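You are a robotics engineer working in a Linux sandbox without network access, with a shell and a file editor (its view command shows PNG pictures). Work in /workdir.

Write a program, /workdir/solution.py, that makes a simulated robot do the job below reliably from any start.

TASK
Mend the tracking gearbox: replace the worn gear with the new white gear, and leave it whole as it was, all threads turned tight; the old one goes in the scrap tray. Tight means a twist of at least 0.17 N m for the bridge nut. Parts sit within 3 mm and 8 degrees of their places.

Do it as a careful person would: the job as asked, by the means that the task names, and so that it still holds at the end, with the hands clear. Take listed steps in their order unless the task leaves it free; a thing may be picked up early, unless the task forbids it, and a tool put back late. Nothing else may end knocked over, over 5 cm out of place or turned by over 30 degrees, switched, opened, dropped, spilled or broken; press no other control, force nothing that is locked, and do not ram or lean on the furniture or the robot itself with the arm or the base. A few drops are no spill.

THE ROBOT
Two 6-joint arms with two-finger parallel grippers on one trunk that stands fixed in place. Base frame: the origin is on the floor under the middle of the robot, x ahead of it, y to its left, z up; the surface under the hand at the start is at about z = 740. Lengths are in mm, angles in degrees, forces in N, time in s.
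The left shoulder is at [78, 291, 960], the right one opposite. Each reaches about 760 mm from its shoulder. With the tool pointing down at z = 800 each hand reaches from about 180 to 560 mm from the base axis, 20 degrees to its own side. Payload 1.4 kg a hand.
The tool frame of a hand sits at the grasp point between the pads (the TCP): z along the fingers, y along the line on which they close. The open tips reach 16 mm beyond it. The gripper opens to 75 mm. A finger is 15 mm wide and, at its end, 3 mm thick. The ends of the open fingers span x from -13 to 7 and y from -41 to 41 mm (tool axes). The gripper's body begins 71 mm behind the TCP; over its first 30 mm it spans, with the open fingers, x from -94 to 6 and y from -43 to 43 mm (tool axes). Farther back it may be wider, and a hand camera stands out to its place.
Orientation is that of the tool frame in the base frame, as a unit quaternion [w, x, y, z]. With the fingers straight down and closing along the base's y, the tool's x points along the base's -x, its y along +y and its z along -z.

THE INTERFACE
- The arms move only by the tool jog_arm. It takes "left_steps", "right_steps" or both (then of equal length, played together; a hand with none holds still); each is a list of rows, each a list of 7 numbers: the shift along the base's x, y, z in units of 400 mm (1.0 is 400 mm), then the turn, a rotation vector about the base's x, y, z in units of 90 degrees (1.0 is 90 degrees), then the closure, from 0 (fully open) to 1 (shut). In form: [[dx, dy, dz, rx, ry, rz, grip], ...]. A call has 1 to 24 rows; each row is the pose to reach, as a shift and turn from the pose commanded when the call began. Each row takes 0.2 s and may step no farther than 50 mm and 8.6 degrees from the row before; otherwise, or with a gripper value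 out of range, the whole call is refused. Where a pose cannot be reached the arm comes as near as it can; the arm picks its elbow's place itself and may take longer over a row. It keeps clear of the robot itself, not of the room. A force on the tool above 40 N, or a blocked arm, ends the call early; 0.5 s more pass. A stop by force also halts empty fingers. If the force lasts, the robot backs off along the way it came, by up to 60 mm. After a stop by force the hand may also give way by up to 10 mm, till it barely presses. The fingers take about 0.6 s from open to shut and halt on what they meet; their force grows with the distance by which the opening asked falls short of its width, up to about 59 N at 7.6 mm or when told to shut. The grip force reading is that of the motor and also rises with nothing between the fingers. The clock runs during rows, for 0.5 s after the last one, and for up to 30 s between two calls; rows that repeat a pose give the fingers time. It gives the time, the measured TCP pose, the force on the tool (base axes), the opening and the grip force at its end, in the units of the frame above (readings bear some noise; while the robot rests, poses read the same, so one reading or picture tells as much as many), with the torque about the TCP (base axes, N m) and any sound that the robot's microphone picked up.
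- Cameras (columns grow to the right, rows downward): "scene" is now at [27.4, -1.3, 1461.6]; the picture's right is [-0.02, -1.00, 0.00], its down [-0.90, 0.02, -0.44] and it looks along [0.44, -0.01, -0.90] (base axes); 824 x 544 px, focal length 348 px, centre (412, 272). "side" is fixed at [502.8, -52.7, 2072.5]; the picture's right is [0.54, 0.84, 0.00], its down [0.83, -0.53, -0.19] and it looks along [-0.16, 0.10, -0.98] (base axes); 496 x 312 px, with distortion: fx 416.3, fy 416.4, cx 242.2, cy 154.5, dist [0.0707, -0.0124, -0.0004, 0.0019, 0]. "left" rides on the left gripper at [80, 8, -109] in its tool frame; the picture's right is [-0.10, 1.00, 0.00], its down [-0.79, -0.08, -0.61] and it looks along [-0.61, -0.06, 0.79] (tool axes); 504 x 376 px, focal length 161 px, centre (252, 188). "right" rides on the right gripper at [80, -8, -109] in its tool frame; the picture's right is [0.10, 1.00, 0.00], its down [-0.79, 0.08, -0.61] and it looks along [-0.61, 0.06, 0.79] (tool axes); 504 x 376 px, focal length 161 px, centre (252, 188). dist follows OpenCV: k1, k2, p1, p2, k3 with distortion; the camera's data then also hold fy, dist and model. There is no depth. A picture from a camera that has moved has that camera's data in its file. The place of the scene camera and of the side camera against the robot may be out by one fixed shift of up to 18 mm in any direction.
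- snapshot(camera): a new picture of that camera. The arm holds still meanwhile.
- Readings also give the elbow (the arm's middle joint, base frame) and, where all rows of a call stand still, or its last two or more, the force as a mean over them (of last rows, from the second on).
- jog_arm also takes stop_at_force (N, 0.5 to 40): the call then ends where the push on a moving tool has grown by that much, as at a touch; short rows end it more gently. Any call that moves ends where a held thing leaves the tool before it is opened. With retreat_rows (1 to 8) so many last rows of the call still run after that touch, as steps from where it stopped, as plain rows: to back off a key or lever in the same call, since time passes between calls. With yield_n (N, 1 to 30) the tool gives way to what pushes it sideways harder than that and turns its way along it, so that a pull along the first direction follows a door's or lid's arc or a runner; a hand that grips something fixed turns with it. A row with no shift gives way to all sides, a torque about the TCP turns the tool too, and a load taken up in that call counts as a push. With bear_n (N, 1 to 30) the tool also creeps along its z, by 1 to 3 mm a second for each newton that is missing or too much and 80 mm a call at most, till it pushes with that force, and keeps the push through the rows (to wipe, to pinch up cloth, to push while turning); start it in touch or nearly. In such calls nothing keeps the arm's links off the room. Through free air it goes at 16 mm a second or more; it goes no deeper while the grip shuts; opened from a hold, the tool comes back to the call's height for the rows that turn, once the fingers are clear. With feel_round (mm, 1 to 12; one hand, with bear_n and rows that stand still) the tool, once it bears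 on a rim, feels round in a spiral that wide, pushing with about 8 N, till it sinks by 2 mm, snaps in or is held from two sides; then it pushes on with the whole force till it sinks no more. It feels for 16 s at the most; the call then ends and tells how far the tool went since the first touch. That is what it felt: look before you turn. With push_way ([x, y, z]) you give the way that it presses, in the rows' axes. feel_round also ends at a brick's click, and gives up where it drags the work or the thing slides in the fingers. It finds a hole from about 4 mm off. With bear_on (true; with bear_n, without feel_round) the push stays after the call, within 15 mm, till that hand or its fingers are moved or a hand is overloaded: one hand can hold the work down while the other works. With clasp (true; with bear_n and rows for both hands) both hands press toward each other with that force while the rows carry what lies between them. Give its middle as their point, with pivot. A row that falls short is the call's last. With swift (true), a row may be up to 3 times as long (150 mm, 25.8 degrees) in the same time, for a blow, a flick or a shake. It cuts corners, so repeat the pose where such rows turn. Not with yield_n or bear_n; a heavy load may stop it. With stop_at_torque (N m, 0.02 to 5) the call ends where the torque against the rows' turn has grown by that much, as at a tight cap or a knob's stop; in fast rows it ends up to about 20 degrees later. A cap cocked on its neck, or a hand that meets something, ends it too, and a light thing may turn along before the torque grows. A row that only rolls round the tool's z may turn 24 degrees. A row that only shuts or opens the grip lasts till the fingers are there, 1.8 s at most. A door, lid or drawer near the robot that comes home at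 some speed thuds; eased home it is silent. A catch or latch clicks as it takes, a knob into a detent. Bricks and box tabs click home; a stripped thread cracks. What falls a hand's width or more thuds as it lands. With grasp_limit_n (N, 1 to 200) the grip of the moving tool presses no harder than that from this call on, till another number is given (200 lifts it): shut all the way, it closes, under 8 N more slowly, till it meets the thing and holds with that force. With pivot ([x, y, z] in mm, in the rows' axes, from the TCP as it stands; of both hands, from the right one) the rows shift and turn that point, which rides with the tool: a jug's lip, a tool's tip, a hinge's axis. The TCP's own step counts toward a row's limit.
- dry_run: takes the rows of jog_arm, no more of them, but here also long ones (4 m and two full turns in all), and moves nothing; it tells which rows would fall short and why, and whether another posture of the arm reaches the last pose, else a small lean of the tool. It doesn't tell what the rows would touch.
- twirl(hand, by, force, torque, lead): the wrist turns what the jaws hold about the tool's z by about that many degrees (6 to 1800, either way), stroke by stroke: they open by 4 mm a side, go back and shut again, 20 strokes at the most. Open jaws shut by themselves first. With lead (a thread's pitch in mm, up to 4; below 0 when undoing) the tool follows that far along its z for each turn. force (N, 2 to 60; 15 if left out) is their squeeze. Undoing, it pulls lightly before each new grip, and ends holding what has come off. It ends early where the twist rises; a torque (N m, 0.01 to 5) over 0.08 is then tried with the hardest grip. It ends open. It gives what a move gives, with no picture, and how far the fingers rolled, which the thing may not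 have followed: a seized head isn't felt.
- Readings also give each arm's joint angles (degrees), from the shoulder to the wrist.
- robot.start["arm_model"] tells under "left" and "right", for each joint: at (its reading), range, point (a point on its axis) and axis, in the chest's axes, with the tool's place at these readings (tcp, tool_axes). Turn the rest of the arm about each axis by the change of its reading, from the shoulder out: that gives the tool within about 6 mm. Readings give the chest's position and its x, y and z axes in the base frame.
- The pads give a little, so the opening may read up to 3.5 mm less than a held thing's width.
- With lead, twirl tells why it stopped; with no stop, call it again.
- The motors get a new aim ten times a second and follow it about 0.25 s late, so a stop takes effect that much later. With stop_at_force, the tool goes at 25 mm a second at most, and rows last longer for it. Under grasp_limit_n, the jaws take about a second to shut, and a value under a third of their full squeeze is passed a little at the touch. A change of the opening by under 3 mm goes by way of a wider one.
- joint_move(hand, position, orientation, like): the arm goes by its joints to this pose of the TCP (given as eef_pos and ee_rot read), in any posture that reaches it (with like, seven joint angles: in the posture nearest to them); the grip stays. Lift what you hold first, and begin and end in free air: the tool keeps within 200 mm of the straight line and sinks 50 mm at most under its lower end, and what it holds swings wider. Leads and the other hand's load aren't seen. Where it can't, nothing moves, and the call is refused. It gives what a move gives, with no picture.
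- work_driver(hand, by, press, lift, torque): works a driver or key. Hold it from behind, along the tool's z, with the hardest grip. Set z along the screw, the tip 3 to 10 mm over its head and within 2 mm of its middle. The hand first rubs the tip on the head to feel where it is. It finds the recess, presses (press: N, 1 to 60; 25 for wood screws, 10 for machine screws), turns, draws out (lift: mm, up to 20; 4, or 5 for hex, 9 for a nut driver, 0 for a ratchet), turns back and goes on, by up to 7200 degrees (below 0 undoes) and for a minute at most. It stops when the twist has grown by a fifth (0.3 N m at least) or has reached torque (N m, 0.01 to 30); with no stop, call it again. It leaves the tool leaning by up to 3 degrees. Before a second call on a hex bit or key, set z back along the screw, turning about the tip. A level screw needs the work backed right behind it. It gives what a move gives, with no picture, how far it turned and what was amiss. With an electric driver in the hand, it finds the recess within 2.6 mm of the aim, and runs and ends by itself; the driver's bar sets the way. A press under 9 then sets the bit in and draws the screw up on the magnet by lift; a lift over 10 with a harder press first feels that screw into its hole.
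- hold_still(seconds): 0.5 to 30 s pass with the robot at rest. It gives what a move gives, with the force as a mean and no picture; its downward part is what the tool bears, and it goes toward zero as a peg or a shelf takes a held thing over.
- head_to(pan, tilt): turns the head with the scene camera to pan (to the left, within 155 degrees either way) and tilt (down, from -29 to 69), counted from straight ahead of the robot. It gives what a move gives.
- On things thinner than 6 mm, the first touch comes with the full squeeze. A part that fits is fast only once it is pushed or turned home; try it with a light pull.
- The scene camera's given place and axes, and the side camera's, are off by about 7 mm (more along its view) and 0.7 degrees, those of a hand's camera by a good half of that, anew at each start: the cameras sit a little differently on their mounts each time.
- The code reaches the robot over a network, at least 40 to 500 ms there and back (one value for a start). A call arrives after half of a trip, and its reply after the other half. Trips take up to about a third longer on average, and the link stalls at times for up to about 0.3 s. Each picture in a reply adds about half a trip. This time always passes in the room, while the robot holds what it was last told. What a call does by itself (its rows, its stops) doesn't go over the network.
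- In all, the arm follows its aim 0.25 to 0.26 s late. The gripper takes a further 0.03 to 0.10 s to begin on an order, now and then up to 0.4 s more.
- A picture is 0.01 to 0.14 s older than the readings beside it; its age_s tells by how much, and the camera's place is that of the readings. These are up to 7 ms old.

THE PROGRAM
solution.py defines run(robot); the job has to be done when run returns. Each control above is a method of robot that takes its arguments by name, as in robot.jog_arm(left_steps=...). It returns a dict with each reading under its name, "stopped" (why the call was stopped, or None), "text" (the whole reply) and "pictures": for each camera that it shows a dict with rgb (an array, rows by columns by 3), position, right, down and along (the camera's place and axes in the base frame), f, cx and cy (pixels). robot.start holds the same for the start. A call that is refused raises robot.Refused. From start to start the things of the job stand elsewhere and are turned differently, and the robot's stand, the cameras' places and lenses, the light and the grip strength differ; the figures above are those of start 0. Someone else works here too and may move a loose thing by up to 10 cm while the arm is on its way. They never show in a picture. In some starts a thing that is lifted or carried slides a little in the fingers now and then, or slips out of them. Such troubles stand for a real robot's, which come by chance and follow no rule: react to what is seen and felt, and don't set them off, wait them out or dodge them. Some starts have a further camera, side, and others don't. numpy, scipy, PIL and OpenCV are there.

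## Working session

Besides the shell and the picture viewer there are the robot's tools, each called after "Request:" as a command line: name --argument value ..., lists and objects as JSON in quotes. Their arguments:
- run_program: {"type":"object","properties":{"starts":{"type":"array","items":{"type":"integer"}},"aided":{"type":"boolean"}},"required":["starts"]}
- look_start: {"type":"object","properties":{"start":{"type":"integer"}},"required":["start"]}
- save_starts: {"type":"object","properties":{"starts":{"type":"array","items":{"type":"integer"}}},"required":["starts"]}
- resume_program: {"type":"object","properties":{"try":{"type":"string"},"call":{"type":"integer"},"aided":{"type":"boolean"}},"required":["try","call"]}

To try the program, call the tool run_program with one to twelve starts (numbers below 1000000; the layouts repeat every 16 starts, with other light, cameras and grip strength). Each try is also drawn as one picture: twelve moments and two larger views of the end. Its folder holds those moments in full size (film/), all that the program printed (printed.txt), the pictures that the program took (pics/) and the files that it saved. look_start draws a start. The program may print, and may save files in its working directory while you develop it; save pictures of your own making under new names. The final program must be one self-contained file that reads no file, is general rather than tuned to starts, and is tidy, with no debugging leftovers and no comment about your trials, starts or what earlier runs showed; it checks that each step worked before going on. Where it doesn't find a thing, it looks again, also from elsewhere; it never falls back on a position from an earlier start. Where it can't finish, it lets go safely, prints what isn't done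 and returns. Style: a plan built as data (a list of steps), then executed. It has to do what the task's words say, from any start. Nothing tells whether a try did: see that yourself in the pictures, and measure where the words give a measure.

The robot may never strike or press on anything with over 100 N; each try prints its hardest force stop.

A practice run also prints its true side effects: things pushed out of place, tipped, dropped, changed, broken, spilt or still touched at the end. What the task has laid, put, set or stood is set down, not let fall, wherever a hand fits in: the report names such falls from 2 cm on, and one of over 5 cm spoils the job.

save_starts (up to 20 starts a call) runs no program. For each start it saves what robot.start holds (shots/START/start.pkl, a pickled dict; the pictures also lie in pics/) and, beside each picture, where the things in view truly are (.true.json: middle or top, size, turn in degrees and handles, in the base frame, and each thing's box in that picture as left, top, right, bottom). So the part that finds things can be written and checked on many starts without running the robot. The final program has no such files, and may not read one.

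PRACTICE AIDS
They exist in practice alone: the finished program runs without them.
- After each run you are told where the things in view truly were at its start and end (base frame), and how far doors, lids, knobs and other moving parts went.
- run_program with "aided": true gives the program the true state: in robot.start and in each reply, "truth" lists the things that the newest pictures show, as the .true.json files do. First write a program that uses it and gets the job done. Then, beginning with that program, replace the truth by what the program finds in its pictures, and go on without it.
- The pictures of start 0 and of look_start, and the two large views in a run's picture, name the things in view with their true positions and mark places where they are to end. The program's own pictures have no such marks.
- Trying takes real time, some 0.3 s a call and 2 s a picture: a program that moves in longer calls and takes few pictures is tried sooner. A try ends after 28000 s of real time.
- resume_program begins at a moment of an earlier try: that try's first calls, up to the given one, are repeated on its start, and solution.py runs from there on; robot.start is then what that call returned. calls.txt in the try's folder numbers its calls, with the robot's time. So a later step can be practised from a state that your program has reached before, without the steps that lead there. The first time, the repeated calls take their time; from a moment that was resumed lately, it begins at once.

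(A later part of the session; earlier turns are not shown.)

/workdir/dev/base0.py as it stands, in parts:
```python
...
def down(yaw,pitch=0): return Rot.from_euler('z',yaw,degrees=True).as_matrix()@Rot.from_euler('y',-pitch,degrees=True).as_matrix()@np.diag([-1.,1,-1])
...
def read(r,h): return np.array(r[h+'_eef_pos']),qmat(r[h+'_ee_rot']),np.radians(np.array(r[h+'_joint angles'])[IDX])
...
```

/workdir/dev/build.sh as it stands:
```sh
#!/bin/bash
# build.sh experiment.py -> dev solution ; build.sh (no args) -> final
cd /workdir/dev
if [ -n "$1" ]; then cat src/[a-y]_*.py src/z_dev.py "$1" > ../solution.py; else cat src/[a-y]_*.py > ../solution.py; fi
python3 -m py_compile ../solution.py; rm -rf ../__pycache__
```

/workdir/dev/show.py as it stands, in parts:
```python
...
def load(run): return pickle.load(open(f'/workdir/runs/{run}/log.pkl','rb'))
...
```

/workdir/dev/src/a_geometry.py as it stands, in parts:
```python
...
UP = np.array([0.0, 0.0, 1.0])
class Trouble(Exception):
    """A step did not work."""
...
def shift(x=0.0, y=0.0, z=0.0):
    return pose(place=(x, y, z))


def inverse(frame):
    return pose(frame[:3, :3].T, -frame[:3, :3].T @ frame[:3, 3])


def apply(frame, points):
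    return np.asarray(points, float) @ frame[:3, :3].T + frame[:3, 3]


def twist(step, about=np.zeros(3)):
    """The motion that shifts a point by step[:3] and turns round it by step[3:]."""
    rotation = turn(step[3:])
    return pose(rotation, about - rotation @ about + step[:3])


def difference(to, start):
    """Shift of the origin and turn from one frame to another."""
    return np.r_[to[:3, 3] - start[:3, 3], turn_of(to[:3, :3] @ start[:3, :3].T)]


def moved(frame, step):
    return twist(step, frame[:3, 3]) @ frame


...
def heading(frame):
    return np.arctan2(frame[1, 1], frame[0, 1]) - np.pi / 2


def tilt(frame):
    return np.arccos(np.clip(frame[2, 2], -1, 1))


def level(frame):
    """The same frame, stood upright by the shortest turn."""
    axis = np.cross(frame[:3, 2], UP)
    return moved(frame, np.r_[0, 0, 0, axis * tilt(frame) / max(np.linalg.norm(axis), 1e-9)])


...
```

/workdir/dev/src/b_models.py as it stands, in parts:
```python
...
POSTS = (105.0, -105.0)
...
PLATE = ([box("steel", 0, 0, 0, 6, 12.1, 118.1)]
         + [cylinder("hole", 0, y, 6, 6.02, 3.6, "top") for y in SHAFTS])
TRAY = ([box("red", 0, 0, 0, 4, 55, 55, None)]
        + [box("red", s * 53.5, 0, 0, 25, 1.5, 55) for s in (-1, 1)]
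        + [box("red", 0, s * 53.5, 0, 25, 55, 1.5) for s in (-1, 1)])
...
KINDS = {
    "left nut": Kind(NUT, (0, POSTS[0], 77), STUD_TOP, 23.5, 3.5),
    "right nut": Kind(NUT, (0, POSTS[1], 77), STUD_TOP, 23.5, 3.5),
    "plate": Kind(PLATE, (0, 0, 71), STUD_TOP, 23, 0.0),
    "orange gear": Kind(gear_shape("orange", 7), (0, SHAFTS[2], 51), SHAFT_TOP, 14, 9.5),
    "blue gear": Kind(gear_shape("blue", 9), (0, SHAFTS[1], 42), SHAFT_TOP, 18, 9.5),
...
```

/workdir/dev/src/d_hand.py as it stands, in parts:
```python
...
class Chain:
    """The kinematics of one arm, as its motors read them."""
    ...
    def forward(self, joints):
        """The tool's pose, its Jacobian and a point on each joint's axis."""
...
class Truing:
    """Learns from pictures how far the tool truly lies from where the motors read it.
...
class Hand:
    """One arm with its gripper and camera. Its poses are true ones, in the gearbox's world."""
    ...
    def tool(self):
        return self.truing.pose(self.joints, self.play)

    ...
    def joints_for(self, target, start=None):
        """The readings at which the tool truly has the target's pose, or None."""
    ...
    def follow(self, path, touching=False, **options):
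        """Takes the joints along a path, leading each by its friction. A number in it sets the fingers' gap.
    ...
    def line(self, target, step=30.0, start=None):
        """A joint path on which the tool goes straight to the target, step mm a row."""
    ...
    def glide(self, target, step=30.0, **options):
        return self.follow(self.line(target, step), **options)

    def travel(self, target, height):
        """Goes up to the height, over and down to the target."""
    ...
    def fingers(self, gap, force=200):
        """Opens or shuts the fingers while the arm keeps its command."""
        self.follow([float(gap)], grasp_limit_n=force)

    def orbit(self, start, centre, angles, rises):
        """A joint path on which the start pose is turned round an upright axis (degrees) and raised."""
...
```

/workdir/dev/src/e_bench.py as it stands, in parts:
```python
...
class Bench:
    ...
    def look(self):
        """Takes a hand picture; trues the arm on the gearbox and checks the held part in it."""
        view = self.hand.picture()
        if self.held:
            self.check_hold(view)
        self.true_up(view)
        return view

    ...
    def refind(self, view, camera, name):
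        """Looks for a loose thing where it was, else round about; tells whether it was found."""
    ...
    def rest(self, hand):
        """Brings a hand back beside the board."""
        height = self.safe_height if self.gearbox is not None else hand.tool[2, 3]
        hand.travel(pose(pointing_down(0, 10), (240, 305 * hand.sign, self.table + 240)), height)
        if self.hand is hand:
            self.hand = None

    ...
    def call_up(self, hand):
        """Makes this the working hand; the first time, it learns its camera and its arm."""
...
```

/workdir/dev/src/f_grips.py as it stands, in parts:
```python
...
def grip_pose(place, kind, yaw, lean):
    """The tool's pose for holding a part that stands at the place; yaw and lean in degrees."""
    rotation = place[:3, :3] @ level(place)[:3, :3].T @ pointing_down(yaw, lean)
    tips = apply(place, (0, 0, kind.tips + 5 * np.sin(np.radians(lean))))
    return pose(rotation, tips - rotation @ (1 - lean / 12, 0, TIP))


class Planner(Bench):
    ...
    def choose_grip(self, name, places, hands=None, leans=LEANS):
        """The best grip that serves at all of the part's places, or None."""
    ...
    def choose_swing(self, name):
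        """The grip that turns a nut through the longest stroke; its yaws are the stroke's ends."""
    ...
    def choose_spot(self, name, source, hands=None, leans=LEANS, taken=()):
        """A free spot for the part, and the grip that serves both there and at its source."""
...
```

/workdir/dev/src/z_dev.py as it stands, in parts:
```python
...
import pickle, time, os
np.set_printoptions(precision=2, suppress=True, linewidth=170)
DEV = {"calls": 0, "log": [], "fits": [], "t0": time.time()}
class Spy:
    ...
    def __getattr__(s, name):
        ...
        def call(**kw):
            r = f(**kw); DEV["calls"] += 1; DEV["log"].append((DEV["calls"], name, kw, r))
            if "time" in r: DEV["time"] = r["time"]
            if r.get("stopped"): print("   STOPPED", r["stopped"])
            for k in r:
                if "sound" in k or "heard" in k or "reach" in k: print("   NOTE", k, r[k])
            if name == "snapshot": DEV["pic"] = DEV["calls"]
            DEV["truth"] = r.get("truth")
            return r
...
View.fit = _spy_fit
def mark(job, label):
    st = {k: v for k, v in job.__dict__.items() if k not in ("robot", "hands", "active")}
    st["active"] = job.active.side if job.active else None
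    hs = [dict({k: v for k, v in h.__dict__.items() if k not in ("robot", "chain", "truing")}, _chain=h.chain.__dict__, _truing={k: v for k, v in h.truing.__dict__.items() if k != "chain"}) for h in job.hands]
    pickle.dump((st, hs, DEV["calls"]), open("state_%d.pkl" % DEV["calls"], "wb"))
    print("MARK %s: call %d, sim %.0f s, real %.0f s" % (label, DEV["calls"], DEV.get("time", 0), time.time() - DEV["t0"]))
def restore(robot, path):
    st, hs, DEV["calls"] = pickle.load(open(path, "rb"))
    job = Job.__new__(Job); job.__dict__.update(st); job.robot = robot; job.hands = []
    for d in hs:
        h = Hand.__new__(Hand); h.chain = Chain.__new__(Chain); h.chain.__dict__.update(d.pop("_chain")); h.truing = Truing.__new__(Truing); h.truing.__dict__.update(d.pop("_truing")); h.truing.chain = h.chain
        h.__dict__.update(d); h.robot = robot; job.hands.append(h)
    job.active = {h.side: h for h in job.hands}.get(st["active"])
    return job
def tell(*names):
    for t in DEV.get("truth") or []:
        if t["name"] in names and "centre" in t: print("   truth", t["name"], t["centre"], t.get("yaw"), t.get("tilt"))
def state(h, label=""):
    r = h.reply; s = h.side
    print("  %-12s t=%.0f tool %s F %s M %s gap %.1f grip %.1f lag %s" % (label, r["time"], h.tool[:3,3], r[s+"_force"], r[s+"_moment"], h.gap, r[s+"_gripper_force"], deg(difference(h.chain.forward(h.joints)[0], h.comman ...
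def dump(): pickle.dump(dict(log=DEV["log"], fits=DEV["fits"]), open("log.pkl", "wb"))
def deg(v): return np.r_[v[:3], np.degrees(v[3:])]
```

```bash
cd /workdir/dev && cat > src/g_job.py <<'EOF'
# ---------------------------------------------------------------- handling the parts

PITCH = 1.0


class Job(Planner):
    """The skills that move the parts."""

    def holding_at(self, place, yaw):
        """The tool's pose that brings the held part to the place; a round part is turned to suit the yaw."""
        target = place @ inverse(self.hold)
        if KINDS[self.held].solids[0].round:
            target = twist(np.r_[0, 0, 0, (np.radians(yaw) - heading(target)) * UP], place[:3, 3]) @ target
        return target

    def height_over(self, place):
        """How high the held part's foot is over a place."""
        return (self.hand.tool @ self.hold)[2, 3] - place[2, 3]

    def reach_for(self, name, grip):
        """Brings the open fingers round a part, looking on the way."""
        hand, kind = grip.hand, KINDS[name]
        self.call_up(hand)
        hand.closure = 1 - (kind.width + SLACK) / hand.OPEN

        def target(height=0):
            return shift(z=height) @ grip_pose(self.places[name], kind, grip.yaws[0], grip.lean)
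        hand.travel(target(36), self.safe_height)
        for stage in range(4):
            view, before = self.look(), self.places[name]
            if name not in self.seated:
                if not self.refind(view, hand.camera, name):
                    raise Trouble(f"the {name} is not where it was")
                if np.linalg.norm(difference(self.places[name], before)[:3]) > (15 if stage == 0 else 5):
                    raise Trouble(f"the {name} has been moved")
            miss = difference(target(), hand.tool)
            self.say("reach", name, miss)
            if stage and np.linalg.norm(miss[:2]) < 2 and abs(miss[2]) < 2:
                return
            hand.glide(target(), 9)

    def take_hold(self, name, place):
        """Notes that the shut fingers hold a part that lay at the place."""
        hand = self.hand
        if abs(hand.gap - KINDS[name].width) > 4:
            raise Trouble(f"the fingers missed the {name}")
        hold = inverse(hand.tool) @ place
        hold[1, 3] = 0
        hold = moved(hold, np.r_[0, 0, 0, np.cross(hold[:3, 2], hold[:3, 2] * (1, 0, 1))])
        if not KINDS[name].solids[0].round:
            hold = moved(hold, np.r_[0, 0, 0, np.cross(hold[:3, 1], hold[:3, 1] * (1, 0, 1))])
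        self.held, self.hold, self.taken = name, hold, hold
        self.seated.discard(name)
        del self.places[name]

    def lift(self):
        """Lifts the held part straight up, clear of everything."""
        hand = self.hand
        hand.glide(shift(z=self.safe_height - hand.tool[2, 3]) @ hand.tool, 6)
        self.look()
        self.say("lifted", self.held)

    def pick(self, name, grip):
        self.reach_for(name, grip)
        self.hand.fingers(0)
        self.take_hold(name, self.places[name])
        self.lift()

    def let_go(self, place):
        """Opens the fingers on a part that rests at the place, and draws them up."""
        hand, name = self.hand, self.held
        hand.follow([hand.joints, KINDS[name].width + SLACK], touching=True)
        self.places[name], self.held = place, None
        hand.glide(shift(z=40) @ hand.tool, 10)

    def put_down(self, spot, yaw):
        hand, name = self.hand, self.held
        hand.travel(self.holding_at(shift(z=30) @ spot, yaw), self.safe_height)
        self.look()
        hand.glide(self.holding_at(shift(z=-2.5) @ spot, yaw), 6, touching=True)
        place = level(hand.tool @ self.hold)
        self.say("down", name, self.height_over(spot))
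        place[2, 3] = spot[2, 3]
        self.let_go(place)
        view = self.look()
        if name != "worn gear":
            self.say("found", name, self.refind(view, hand.camera, name))

    def grope(self, target, radii, height, phase):
        """Circles the held part round the target, pressing it lightly down."""
        hand, path = self.hand, [self.hand.joints]
        centre = (target @ self.hold)[:3, 3]
        swing = 0 if KINDS[self.held].solids[0].round else 1 / POSTS[0] / 3
        for k, radius in enumerate(radii):
            angle = phase + k * 2 * np.pi / 7.3
            step = np.r_[radius * np.cos(angle), radius * np.sin(angle), height, 0, 0, swing * radius * np.sin(1.45 * angle)]
            path.append(hand.joints_for(twist(step, centre) @ target, path[-1]))
        hand.follow(path[1:], touching=True)

    def slide_on(self, yaw, bottom=0.0):
        """Slides the held part down its pin, till it is bottom mm over its seat."""
        hand, name = self.hand, self.held
        seat, pin = self.seat(name), KINDS[name].pin - KINDS[name].seat[2]

        def target(height=0):
            return self.holding_at(shift(z=height) @ seat, yaw)
        hand.travel(target(pin + 16), self.safe_height)
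        self.look()
        hand.glide(target(pin + 4), 3)
        self.look()
        self.say("hover", name, difference(hand.tool, target(pin + 4)))
        hand.glide(target(pin - 7), 3, touching=True)
        for attempt in range(8):
            self.say("pressed", name, self.height_over(seat) - pin, difference(hand.tool, target()))
            if self.height_over(seat) < pin - 3.5:
                break
            self.grope(target(), np.r_[np.linspace(0.5, 2.5 + 0.5 * attempt, 22), 0, 0], pin - 7, 2.4 * attempt)
        else:
            raise Trouble(f"the {name} did not find its pin")
        hand.glide(target(bottom - 3), 4, touching=True)
        for attempt in range(4):
            self.say("slid", name, self.height_over(seat) - bottom, difference(hand.tool, target()))
            if self.height_over(seat) < bottom + 2:
                return
            self.grope(target(), np.r_[np.linspace(0.5, 2.5 + 0.5 * attempt, 15), 0, 0], bottom - 5, 2.4 * attempt)
        raise Trouble(f"the {name} sticks on its way down")

    # ---- the steps of the plan

    def reserved(self):
        """The spot that is kept for the plate while it is still on the gearbox."""
        if "plate" not in self.seated:
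            return []
        return [(self.choose_spot("plate", self.seat("plate"))[0], PLATE)]

    def look_round(self, name, swing):
        """Trues the arm over a nut's post at both ends of the stroke."""
        self.call_up(swing.hand)
        for yaw in (swing.yaws[1], np.mean(swing.yaws)):
            target = grip_pose(shift(z=36) @ self.seat(name), KINDS[name], yaw, swing.lean)
            self.hand.travel(target, self.safe_height)
            self.look()

    def unscrew(self, name):
        swing, seat, kind = self.choose_swing(name), self.seat(name), KINDS[name]
        hand, centre, span = swing.hand, seat[:3, 3], swing.yaws[1] - swing.yaws[0]
        spot, grip = self.choose_spot(name, seat, [hand], [swing.lean], self.reserved())
        self.look_round(name, swing)
        self.reach_for(name, swing)
        start = grip_pose(seat, kind, swing.yaws[0], swing.lean)
        angles, risen = np.linspace(0, span, int(span / 24) + 2), 0.0
        while risen < 14:
            level_before = hand.tool[2, 3]
            held = inverse(hand.tool) @ shift(z=risen) @ seat
            rises = risen + PITCH * angles / 360
            hand.follow([0.0] + hand.orbit(start, centre, np.r_[angles[1:], span, span], np.r_[rises[1:], rises[-1] + 6, rises[-1] + 12]),
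                        touching=True, swift=True, grasp_limit_n=200)
            risen = rises[-1]
            self.say("stroke", name, risen, hand.tool[2, 3] - level_before)
            if hand.tool[2, 3] - level_before > 5.5:
                break
            hand.follow([hand.joints, kind.width + SLACK] + hand.orbit(start, centre, np.r_[angles[::-1], 0], risen), swift=True)
        else:
            raise Trouble(f"the {name} does not come off")
        self.take_hold(name, hand.tool @ held)
        self.lift()
        self.put_down(spot, grip.yaws[1])

    def take_off(self, name):
        spot, grip = self.choose_spot(name, self.seat(name))
        self.pick(name, grip)
        self.put_down(spot, grip.yaws[1])

    def scrap(self, name):
        floor = self.places["tray"] @ shift(z=TRAY[0].high)
        grip = self.choose_grip(name, [self.seat(name), floor])
        self.pick(name, grip)
        self.hand.travel(self.holding_at(shift(z=60) @ floor, grip.yaws[1]), self.safe_height)
        view = self.look()
        self.say("tray", "tray", self.refind(view, self.hand.camera, "tray"))
        self.put_down(self.places["tray"] @ shift(z=TRAY[0].high), grip.yaws[1])

    def fit_on(self, name):
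        grip = self.choose_grip(name, [self.places[name], self.seat(name)])
        self.pick(name, grip)
        self.slide_on(grip.yaws[1])
        self.seated.add(name)
        self.let_go(self.seat(name))
        self.look()

    def screw_on(self, name, force=12):
        swing, seat, kind = self.choose_swing(name), self.seat(name), KINDS[name]
        hand, centre, span = swing.hand, seat[:3, 3], swing.yaws[1] - swing.yaws[0]
        self.pick(name, self.choose_grip(name, [self.places[name]], [hand], [swing.lean]))
        self.slide_on(swing.yaws[1], 6.0)
        start = self.holding_at(seat, swing.yaws[1])
        angles, height = -np.linspace(0, span, int(span / 24) + 2), 6.0
        for stroke in range(int(8 * 360 / span) + 1):
            heights = np.maximum(height + PITCH * angles / 360, 0)
            press = 4 if stroke < 2 else 0
            hand.follow([0.0] + hand.orbit(start, centre, angles[1:], heights[1:] - press), touching=True, swift=True, grasp_limit_n=force)
            height = heights[-1]
            self.say("stroke", name, height, self.height_over(seat))
            if hand.reply[hand.side + "_moment"][2] > 0.2:
                break
            start = grip_pose(seat, kind, swing.yaws[1], swing.lean)
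            hand.follow([hand.joints, kind.width + SLACK] + hand.orbit(start, centre, np.r_[angles[::-1], 0], height), swift=True)
        self.seated.add(name)
        self.let_go(seat)
        self.look()

    def clear(self):
        self.rest(self.hand)

    def say(self, *words):
        pass


PLAN = [
    (Job.survey,),
    (Job.unscrew, "right nut"),
    (Job.unscrew, "left nut"),
    (Job.take_off, "plate"),
    (Job.take_off, "orange gear"),
    (Job.take_off, "blue gear"),
    (Job.scrap, "worn gear"),
    (Job.fit_on, "white gear"),
    (Job.fit_on, "blue gear"),
    (Job.fit_on, "orange gear"),
    (Job.fit_on, "plate"),
    (Job.screw_on, "left nut"),
    (Job.screw_on, "right nut"),
    (Job.clear,),
]
EOF
python3 - <<'EOF'
s=open('/workdir/dev/src/z_dev.py').read()
a=s.index('def mark(job')
s=s[:a]+'''def mark(job, label):
    st = {k: v for k, v in job.__dict__.items() if k not in ("robot", "hands", "hand")}
    st["hand"] = job.hand.side if job.hand else None
    hs = [dict({k: v for k, v in h.__dict__.items() if k not in ("robot", "chain", "truing")}, _chain=h.chain.__dict__, _truing={k: v for k, v in h.truing.__dict__.items() if k != "chain"}) for h in job.hands]
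    pickle.dump((st, hs, DEV["calls"], DEV.get("chassis")), open("state_%d.pkl" % DEV["calls"], "wb"))
    print("MARK %s: call %d, sim %.0f s, real %.0f s" % (label, DEV["calls"], DEV.get("time", 0), time.time() - DEV["t0"]))
def restore(robot, path):
    st, hs, DEV["calls"], DEV["chassis"] = pickle.load(open(path, "rb"))
    job = Job.__new__(Job); job.__dict__.update(st); job.robot = robot; job.hands = []
    for d in hs:
        h = Hand.__new__(Hand); h.chain = Chain.__new__(Chain); h.chain.__dict__.update(d.pop("_chain")); h.truing = Truing.__new__(Truing); h.truing.__dict__.update(d.pop("_truing")); h.truing.chain = h.chain
        h.__dict__.update(d); h.robot = robot; job.hands.append(h)
    job.hand = {h.side: h for h in job.hands}.get(st["hand"])
    return job
def tell(*names):
    for t in DEV.get("truth") or []:
        if t["name"] in names and "centre" in t: print("   truth", t["name"], t["centre"], t.get("yaw"), t.get("tilt"))
def state(h, label=""):
    r = h.reply; s = h.side
    print("  %-12s t=%.0f tool %s F %s M %s gap %.1f grip %.1f lag %s" % (label, r["time"], h.tool[:3,3], r[s+"_force"], r[s+"_moment"], h.gap, r[s+"_gripper_force"], deg(difference(h.chain.forward(h.joints)[0], h.command))))
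TRUE_NAMES = {"left nut": "bridge nut", "right nut": "bridge nut", "plate": "bridge plate", "tray": "scrap tray"}
HALF = {"left nut": 7.4, "right nut": 7.4, "plate": 3, "tray": 12.3}
def truth_of(job, name):
    T = [t for t in DEV.get("truth") or [] if "centre" in t]
    for t in T:
        if t["name"] == "gearbox chassis" and DEV.get("chassis") is None: DEV["chassis"] = np.array(t["centre"]) - (0, 0, 45)
    place = job.hand.tool @ job.hold if job.held == name else job.places.get(name)
    if place is None or DEV.get("chassis") is None: return ""
    mine = apply(inverse(job.gearbox) @ place, (0, 0, HALF.get(name, 9)))
    T = [t for t in T if t["name"] == TRUE_NAMES.get(name, name)]
    if not T: return "| mine %s" % np.round(mine, 1)
    t = min(T, key=lambda t: np.linalg.norm(np.array(t["centre"]) - DEV["chassis"] - mine))
    c = np.array(t["centre"]) - DEV["chassis"]
    return "| true %s yaw %d tilt %d err %s mytilt %.1f" % (c.astype(int), t["yaw"], t["tilt"], np.round(mine - c, 1), np.degrees(tilt(place)))
def _say(job, label, name, *words):
    h = job.hand; r = h.reply
    words = [deg(w) if isinstance(w, np.ndarray) and w.shape == (6,) else round(w, 1) if isinstance(w, float) else w for w in words]
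    print("  %d %s %s" % (DEV["calls"], label, name), *words, "gap %.1f Fz %.0f Mz %.2f" % (h.gap, r[h.side + "_force"][2], r[h.side + "_moment"][2]), truth_of(job, name))
Job.say = _say
def dump():
    for n, name, kw, r in DEV["log"]:
        r.pop("text", None) if not r.get("stopped") else None
    pickle.dump(dict(log=DEV["log"], fits=DEV["fits"]), open("log.pkl", "wb"))
def deg(v): return np.r_[v[:3], np.degrees(v[3:])]
def start_number(): return int(os.getcwd().split("start")[-1])
'''
s=s.replace('''            for k in r:
                if "sound" in k or "heard" in k or "reach" in k: print("   NOTE", k, r[k])
''','''            for line in r["text"].split("\\n"):
                if not line.startswith(("time:", "left_", "right_", "chest", "head pan", "taken", "left joints", "right joints")): print("   NOTE", DEV["calls"], line[:300])
''')
s=s.replace("precision=2","precision=1")
open('/workdir/dev/src/z_dev.py','w').write(s)
EOF
cat > exp/e4.py <<'EOF'
import traceback, sys
def run(robot):
    robot = Spy(robot)
    job = Job(robot); S = start_number()
    out = sys.stdout; sys.stdout = open("trace.txt", "w", buffering=1)
    try:
        for step, *what in PLAN:
            if step is Job.screw_on: what.append({0: 8, 1: 12, 5: 16, 7: 20}.get(S, 12))
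            step(job, *what)
            mark(job, "%s %s" % (step.__name__, what))
        print("DONE", file=out)
    except Exception:
        traceback.print_exc(file=sys.stdout); print("FAILED", step.__name__, what, sys.exc_info()[1], file=out)
    finally:
        dump(); sys.stdout = out
EOF
./build.sh exp/e4.py
```

```text
(no output)
```

Request:
run_program --starts '[0,1,3,5,7,12]' --aided true

```text
start 0: the program ran to its end; ended at 5 s after 3 calls; force stops 0; side effects: none; picture: runs/010_start0/film.png
truly, at the start (base frame, mm): white gear middle [291.0, -122.0, 758.0], turned 78.0 degrees; blue gear middle [375.0, 96.0, 800.0], turned -86.0 degrees; orange gear middle [375.0, 59.0, 809.0], turned -86.0 degrees; bridge plate middle [375.0, 110.0, 823.0], turned -90.0 degrees; bridge nut middle [375.0, 215.0, 833.0], turned -90.0 degrees; bridge nut middle [375.0, 5.0, 833.0], turned -90.0 degrees; worn gear middle [375.0, 134.0, 791.0], turned -86.0 degrees; scrap tray top [430.0, -120.0, 753.0], turned -90.0 degrees; gearbox chassis middle [375.0, 110.0, 794.0], turned -90.0 degrees; gearbox board middle [405.0, 110.0, 749.0], turned -90.0 degrees; scrap tray middle [430.0, -120.0, 761.0], turned -90.0 degrees; gearbox leaflet middle [685.0, 117.0, 873.0], turned -89.0 degrees
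truly, at the end (base frame, mm): white gear middle [291.0, -122.0, 758.0], turned 78.0 degrees; blue gear middle [375.0, 96.0, 800.0], turned -86.0 degrees; orange gear middle [375.0, 59.0, 809.0], turned -86.0 degrees; bridge plate middle [375.0, 110.0, 823.0], turned -90.0 degrees; bridge nut middle [375.0, 215.0, 833.0], turned -90.0 degrees; bridge nut middle [375.0, 5.0, 833.0], turned -90.0 degrees; worn gear middle [375.0, 134.0, 791.0], turned -86.0 degrees; scrap tray top [430.0, -120.0, 753.0], turned -90.0 degrees; gearbox chassis middle [375.0, 110.0, 794.0], turned -90.0 degrees; scrap tray middle [430.0, -120.0, 761.0], turned -90.0 degrees; gearbox board middle [405.0, 110.0, 749.0], turned -90.0 degrees; yellow lead middle [563.0, -348.0, 743.0]; red lead middle [563.0, -473.0, 743.0]
FAILED survey [] the tray was not found

start 1: the program ran to its end; ended at 5 s after 3 calls; force stops 0; side effects: none; picture: runs/010_start1/film.png
truly, at the start (base frame, mm): white gear middle [324.0, -226.0, 758.0], turned 58.0 degrees; blue gear middle [425.0, -54.0, 800.0], turned -86.0 degrees; orange gear middle [425.0, -91.0, 809.0], turned -86.0 degrees; bridge plate middle [425.0, -40.0, 823.0], turned -90.0 degrees; bridge nut middle [425.0, 65.0, 833.0], turned -90.0 degrees; bridge nut middle [425.0, -145.0, 833.0], turned -90.0 degrees; worn gear middle [425.0, -16.0, 791.0], turned -86.0 degrees; scrap tray top [480.0, -270.0, 753.0], turned -90.0 degrees; scrap tray middle [480.0, -270.0, 761.0], turned -90.0 degrees; gearbox chassis middle [425.0, -40.0, 794.0], turned -90.0 degrees; gearbox board middle [455.0, -40.0, 749.0], turned -90.0 degrees; yellow lead middle [613.0, -498.0, 743.0]
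truly, at the end (base frame, mm): white gear middle [324.0, -226.0, 758.0], turned 58.0 degrees; blue gear middle [425.0, -54.0, 800.0], turned -86.0 degrees; orange gear middle [425.0, -91.0, 809.0], turned -86.0 degrees; bridge plate middle [425.0, -40.0, 823.0], turned -90.0 degrees; bridge nut middle [425.0, 65.0, 833.0], turned -90.0 degrees; bridge nut middle [425.0, -145.0, 833.0], turned -90.0 degrees; worn gear middle [425.0, -16.0, 791.0], turned -86.0 degrees; scrap tray top [480.0, -270.0, 753.0], turned -90.0 degrees; scrap tray middle [480.0, -270.0, 761.0], turned -90.0 degrees; gearbox chassis middle [425.0, -40.0, 794.0], turned -90.0 degrees; gearbox board middle [455.0, -40.0, 749.0], turned -90.0 degrees
FAILED survey [] the tray was not found

start 3: the program ran to its end; ended at 136 s after 58 calls; force stops 0; side effects: none; picture: runs/010_start3/film.png
truly, at the start (base frame, mm): white gear middle [390.0, 133.0, 757.0], turned 74.0 degrees; blue gear middle [525.0, 97.0, 800.0], turned -86.0 degrees; orange gear middle [525.0, 59.0, 809.0], turned -86.0 degrees; bridge plate middle [525.0, 110.0, 823.0], turned -90.0 degrees; bridge nut middle [525.0, 215.0, 833.0], turned -90.0 degrees; bridge nut middle [525.0, 5.0, 833.0], turned -90.0 degrees; worn gear middle [525.0, 134.0, 791.0], turned -86.0 degrees; scrap tray top [478.0, -175.0, 753.0], turned -97.0 degrees; gearbox chassis middle [525.0, 110.0, 794.0], turned -90.0 degrees; scrap tray middle [478.0, -175.0, 761.0], turned -97.0 degrees; gearbox board middle [555.0, 110.0, 749.0], turned -90.0 degrees
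truly, at the end (base frame, mm): white gear middle [390.0, 133.0, 757.0], turned 74.0 degrees; blue gear middle [520.0, 97.0, 800.0], turned -88.0 degrees; orange gear middle [519.0, 59.0, 809.0], turned -88.0 degrees; bridge plate middle [521.0, 110.0, 823.0], turned -92.0 degrees; bridge nut middle [525.0, 215.0, 833.0], turned -92.0 degrees; bridge nut middle [518.0, 5.0, 838.0], turned -117.0 degrees; worn gear middle [522.0, 134.0, 791.0], turned -88.0 degrees; scrap tray top [478.0, -175.0, 753.0], turned -97.0 degrees; gearbox chassis middle [521.0, 110.0, 794.0], turned -92.0 degrees; gearbox board middle [555.0, 110.0, 749.0], turned -90.0 degrees; scrap tray middle [478.0, -175.0, 761.0], turned -97.0 degrees; gearbox leaflet middle [844.0, 126.0, 873.0], turned -86.0 degrees; yellow lead middle [713.0, -348.0, 743.0]
FAILED unscrew ['right nut'] the fingers missed the right nut

start 5: the program ran to its end; ended at 5 s after 3 calls; force stops 0; side effects: none; picture: runs/010_start5/film.png
truly, at the start (base frame, mm): white gear middle [470.0, -38.0, 758.0], turned -60.0 degrees; blue gear middle [375.0, -53.0, 800.0], turned -86.0 degrees; orange gear middle [375.0, -91.0, 809.0], turned -86.0 degrees; bridge plate middle [375.0, -40.0, 823.0], turned -90.0 degrees; bridge nut middle [375.0, 65.0, 833.0], turned -90.0 degrees; bridge nut middle [375.0, -145.0, 833.0], turned -90.0 degrees; worn gear middle [375.0, -16.0, 791.0], turned -86.0 degrees; scrap tray top [308.0, -295.0, 753.0], turned 87.0 degrees; gearbox chassis middle [375.0, -40.0, 794.0], turned -90.0 degrees; scrap tray middle [308.0, -295.0, 761.0], turned 87.0 degrees; gearbox board middle [405.0, -40.0, 749.0], turned -90.0 degrees; gearbox leaflet middle [695.0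, -46.0, 873.0], turned -93.0 degrees
truly, at the end (base frame, mm): white gear middle [470.0, -38.0, 758.0], turned -60.0 degrees; blue gear middle [375.0, -53.0, 800.0], turned -86.0 degrees; orange gear middle [375.0, -91.0, 809.0], turned -86.0 degrees; bridge plate middle [375.0, -40.0, 823.0], turned -90.0 degrees; bridge nut middle [375.0, 65.0, 833.0], turned -90.0 degrees; bridge nut middle [375.0, -145.0, 833.0], turned -90.0 degrees; worn gear middle [375.0, -16.0, 791.0], turned -86.0 degrees; scrap tray top [308.0, -295.0, 753.0], turned 87.0 degrees; scrap tray middle [308.0, -295.0, 761.0], turned 87.0 degrees; gearbox chassis middle [375.0, -40.0, 794.0], turned -90.0 degrees; gearbox board middle [405.0, -40.0, 749.0], turned -90.0 degrees; yellow lead middle [563.0, -498.0, 743.0]
FAILED survey [] the tray was not found

start 7: the program ran to its end; ended at 675 s after 296 calls; force stops 0; side effects: none; picture: runs/010_start7/film.png
truly, at the start (base frame, mm): white gear middle [300.0, -59.0, 758.0], turned 24.0 degrees; blue gear middle [425.0, 146.0, 800.0], turned -86.0 degrees; orange gear middle [425.0, 109.0, 809.0], turned -86.0 degrees; bridge plate middle [425.0, 160.0, 823.0], turned -90.0 degrees; bridge nut middle [425.0, 265.0, 833.0], turned -90.0 degrees; bridge nut middle [425.0, 55.0, 833.0], turned -90.0 degrees; worn gear middle [425.0, 184.0, 791.0], turned -86.0 degrees; scrap tray top [480.0, -70.0, 753.0], turned -90.0 degrees; gearbox chassis middle [425.0, 160.0, 794.0], turned -90.0 degrees; gearbox board middle [455.0, 160.0, 749.0], turned -90.0 degrees; scrap tray middle [480.0, -70.0, 761.0], turned -90.0 degrees
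truly, at the end (base frame, mm): white gear middle [427.0, 183.0, 791.0], turned 63.0 degrees; blue gear middle [426.0, 146.0, 800.0], turned -84.0 degrees; orange gear middle [427.0, 108.0, 809.0], turned -87.0 degrees; bridge plate middle [426.0, 160.0, 823.0], turned -90.0 degrees; bridge nut middle [426.0, 264.0, 833.0], turned -69.0 degrees; bridge nut middle [427.0, 54.0, 833.0], turned -69.0 degrees; worn gear middle [487.0, -75.0, 762.0], turned -108.0 degrees; scrap tray top [480.0, -70.0, 753.0], turned -90.0 degrees; gearbox chassis middle [427.0, 159.0, 794.0], turned -90.0 degrees; gearbox board middle [455.0, 160.0, 749.0], turned -90.0 degrees; scrap tray middle [480.0, -70.0, 761.0], turned -90.0 degrees; yellow lead middle [613.0, -298.0, 743.0]
DONE

start 12: the program ran to its end; ended at 4 s after 3 calls; force stops 0; side effects: none; picture: runs/010_start12/film.png
truly, at the start (base frame, mm): white gear middle [242.0, -35.0, 757.0], turned 159.0 degrees; blue gear middle [375.0, -3.0, 800.0], turned -86.0 degrees; orange gear middle [375.0, -41.0, 809.0], turned -86.0 degrees; bridge plate middle [375.0, 10.0, 823.0], turned -90.0 degrees; bridge nut middle [375.0, 115.0, 833.0], turned -90.0 degrees; bridge nut middle [375.0, -95.0, 833.0], turned -90.0 degrees; worn gear middle [375.0, 34.0, 791.0], turned -86.0 degrees; scrap tray top [320.0, -253.0, 753.0], turned -158.0 degrees; gearbox chassis middle [375.0, 10.0, 794.0], turned -90.0 degrees; scrap tray middle [320.0, -253.0, 761.0], turned -158.0 degrees; gearbox board middle [405.0, 10.0, 749.0], turned -90.0 degrees; gearbox leaflet middle [691.0, -14.0, 873.0], turned -93.0 degrees
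truly, at the end (base frame, mm): white gear middle [242.0, -35.0, 757.0], turned 159.0 degrees; blue gear middle [375.0, -3.0, 800.0], turned -86.0 degrees; orange gear middle [375.0, -41.0, 809.0], turned -86.0 degrees; bridge plate middle [375.0, 10.0, 823.0], turned -90.0 degrees; bridge nut middle [375.0, 115.0, 833.0], turned -90.0 degrees; bridge nut middle [375.0, -95.0, 833.0], turned -90.0 degrees; worn gear middle [375.0, 34.0, 791.0], turned -86.0 degrees; scrap tray top [320.0, -253.0, 753.0], turned -158.0 degrees; scrap tray middle [320.0, -253.0, 761.0], turned -158.0 degrees; gearbox chassis middle [375.0, 10.0, 794.0], turned -90.0 degrees; gearbox board middle [405.0, 10.0, 749.0], turned -90.0 degrees; yellow lead middle [563.0, -448.0, 743.0]
FAILED survey [] the tray was not found
```

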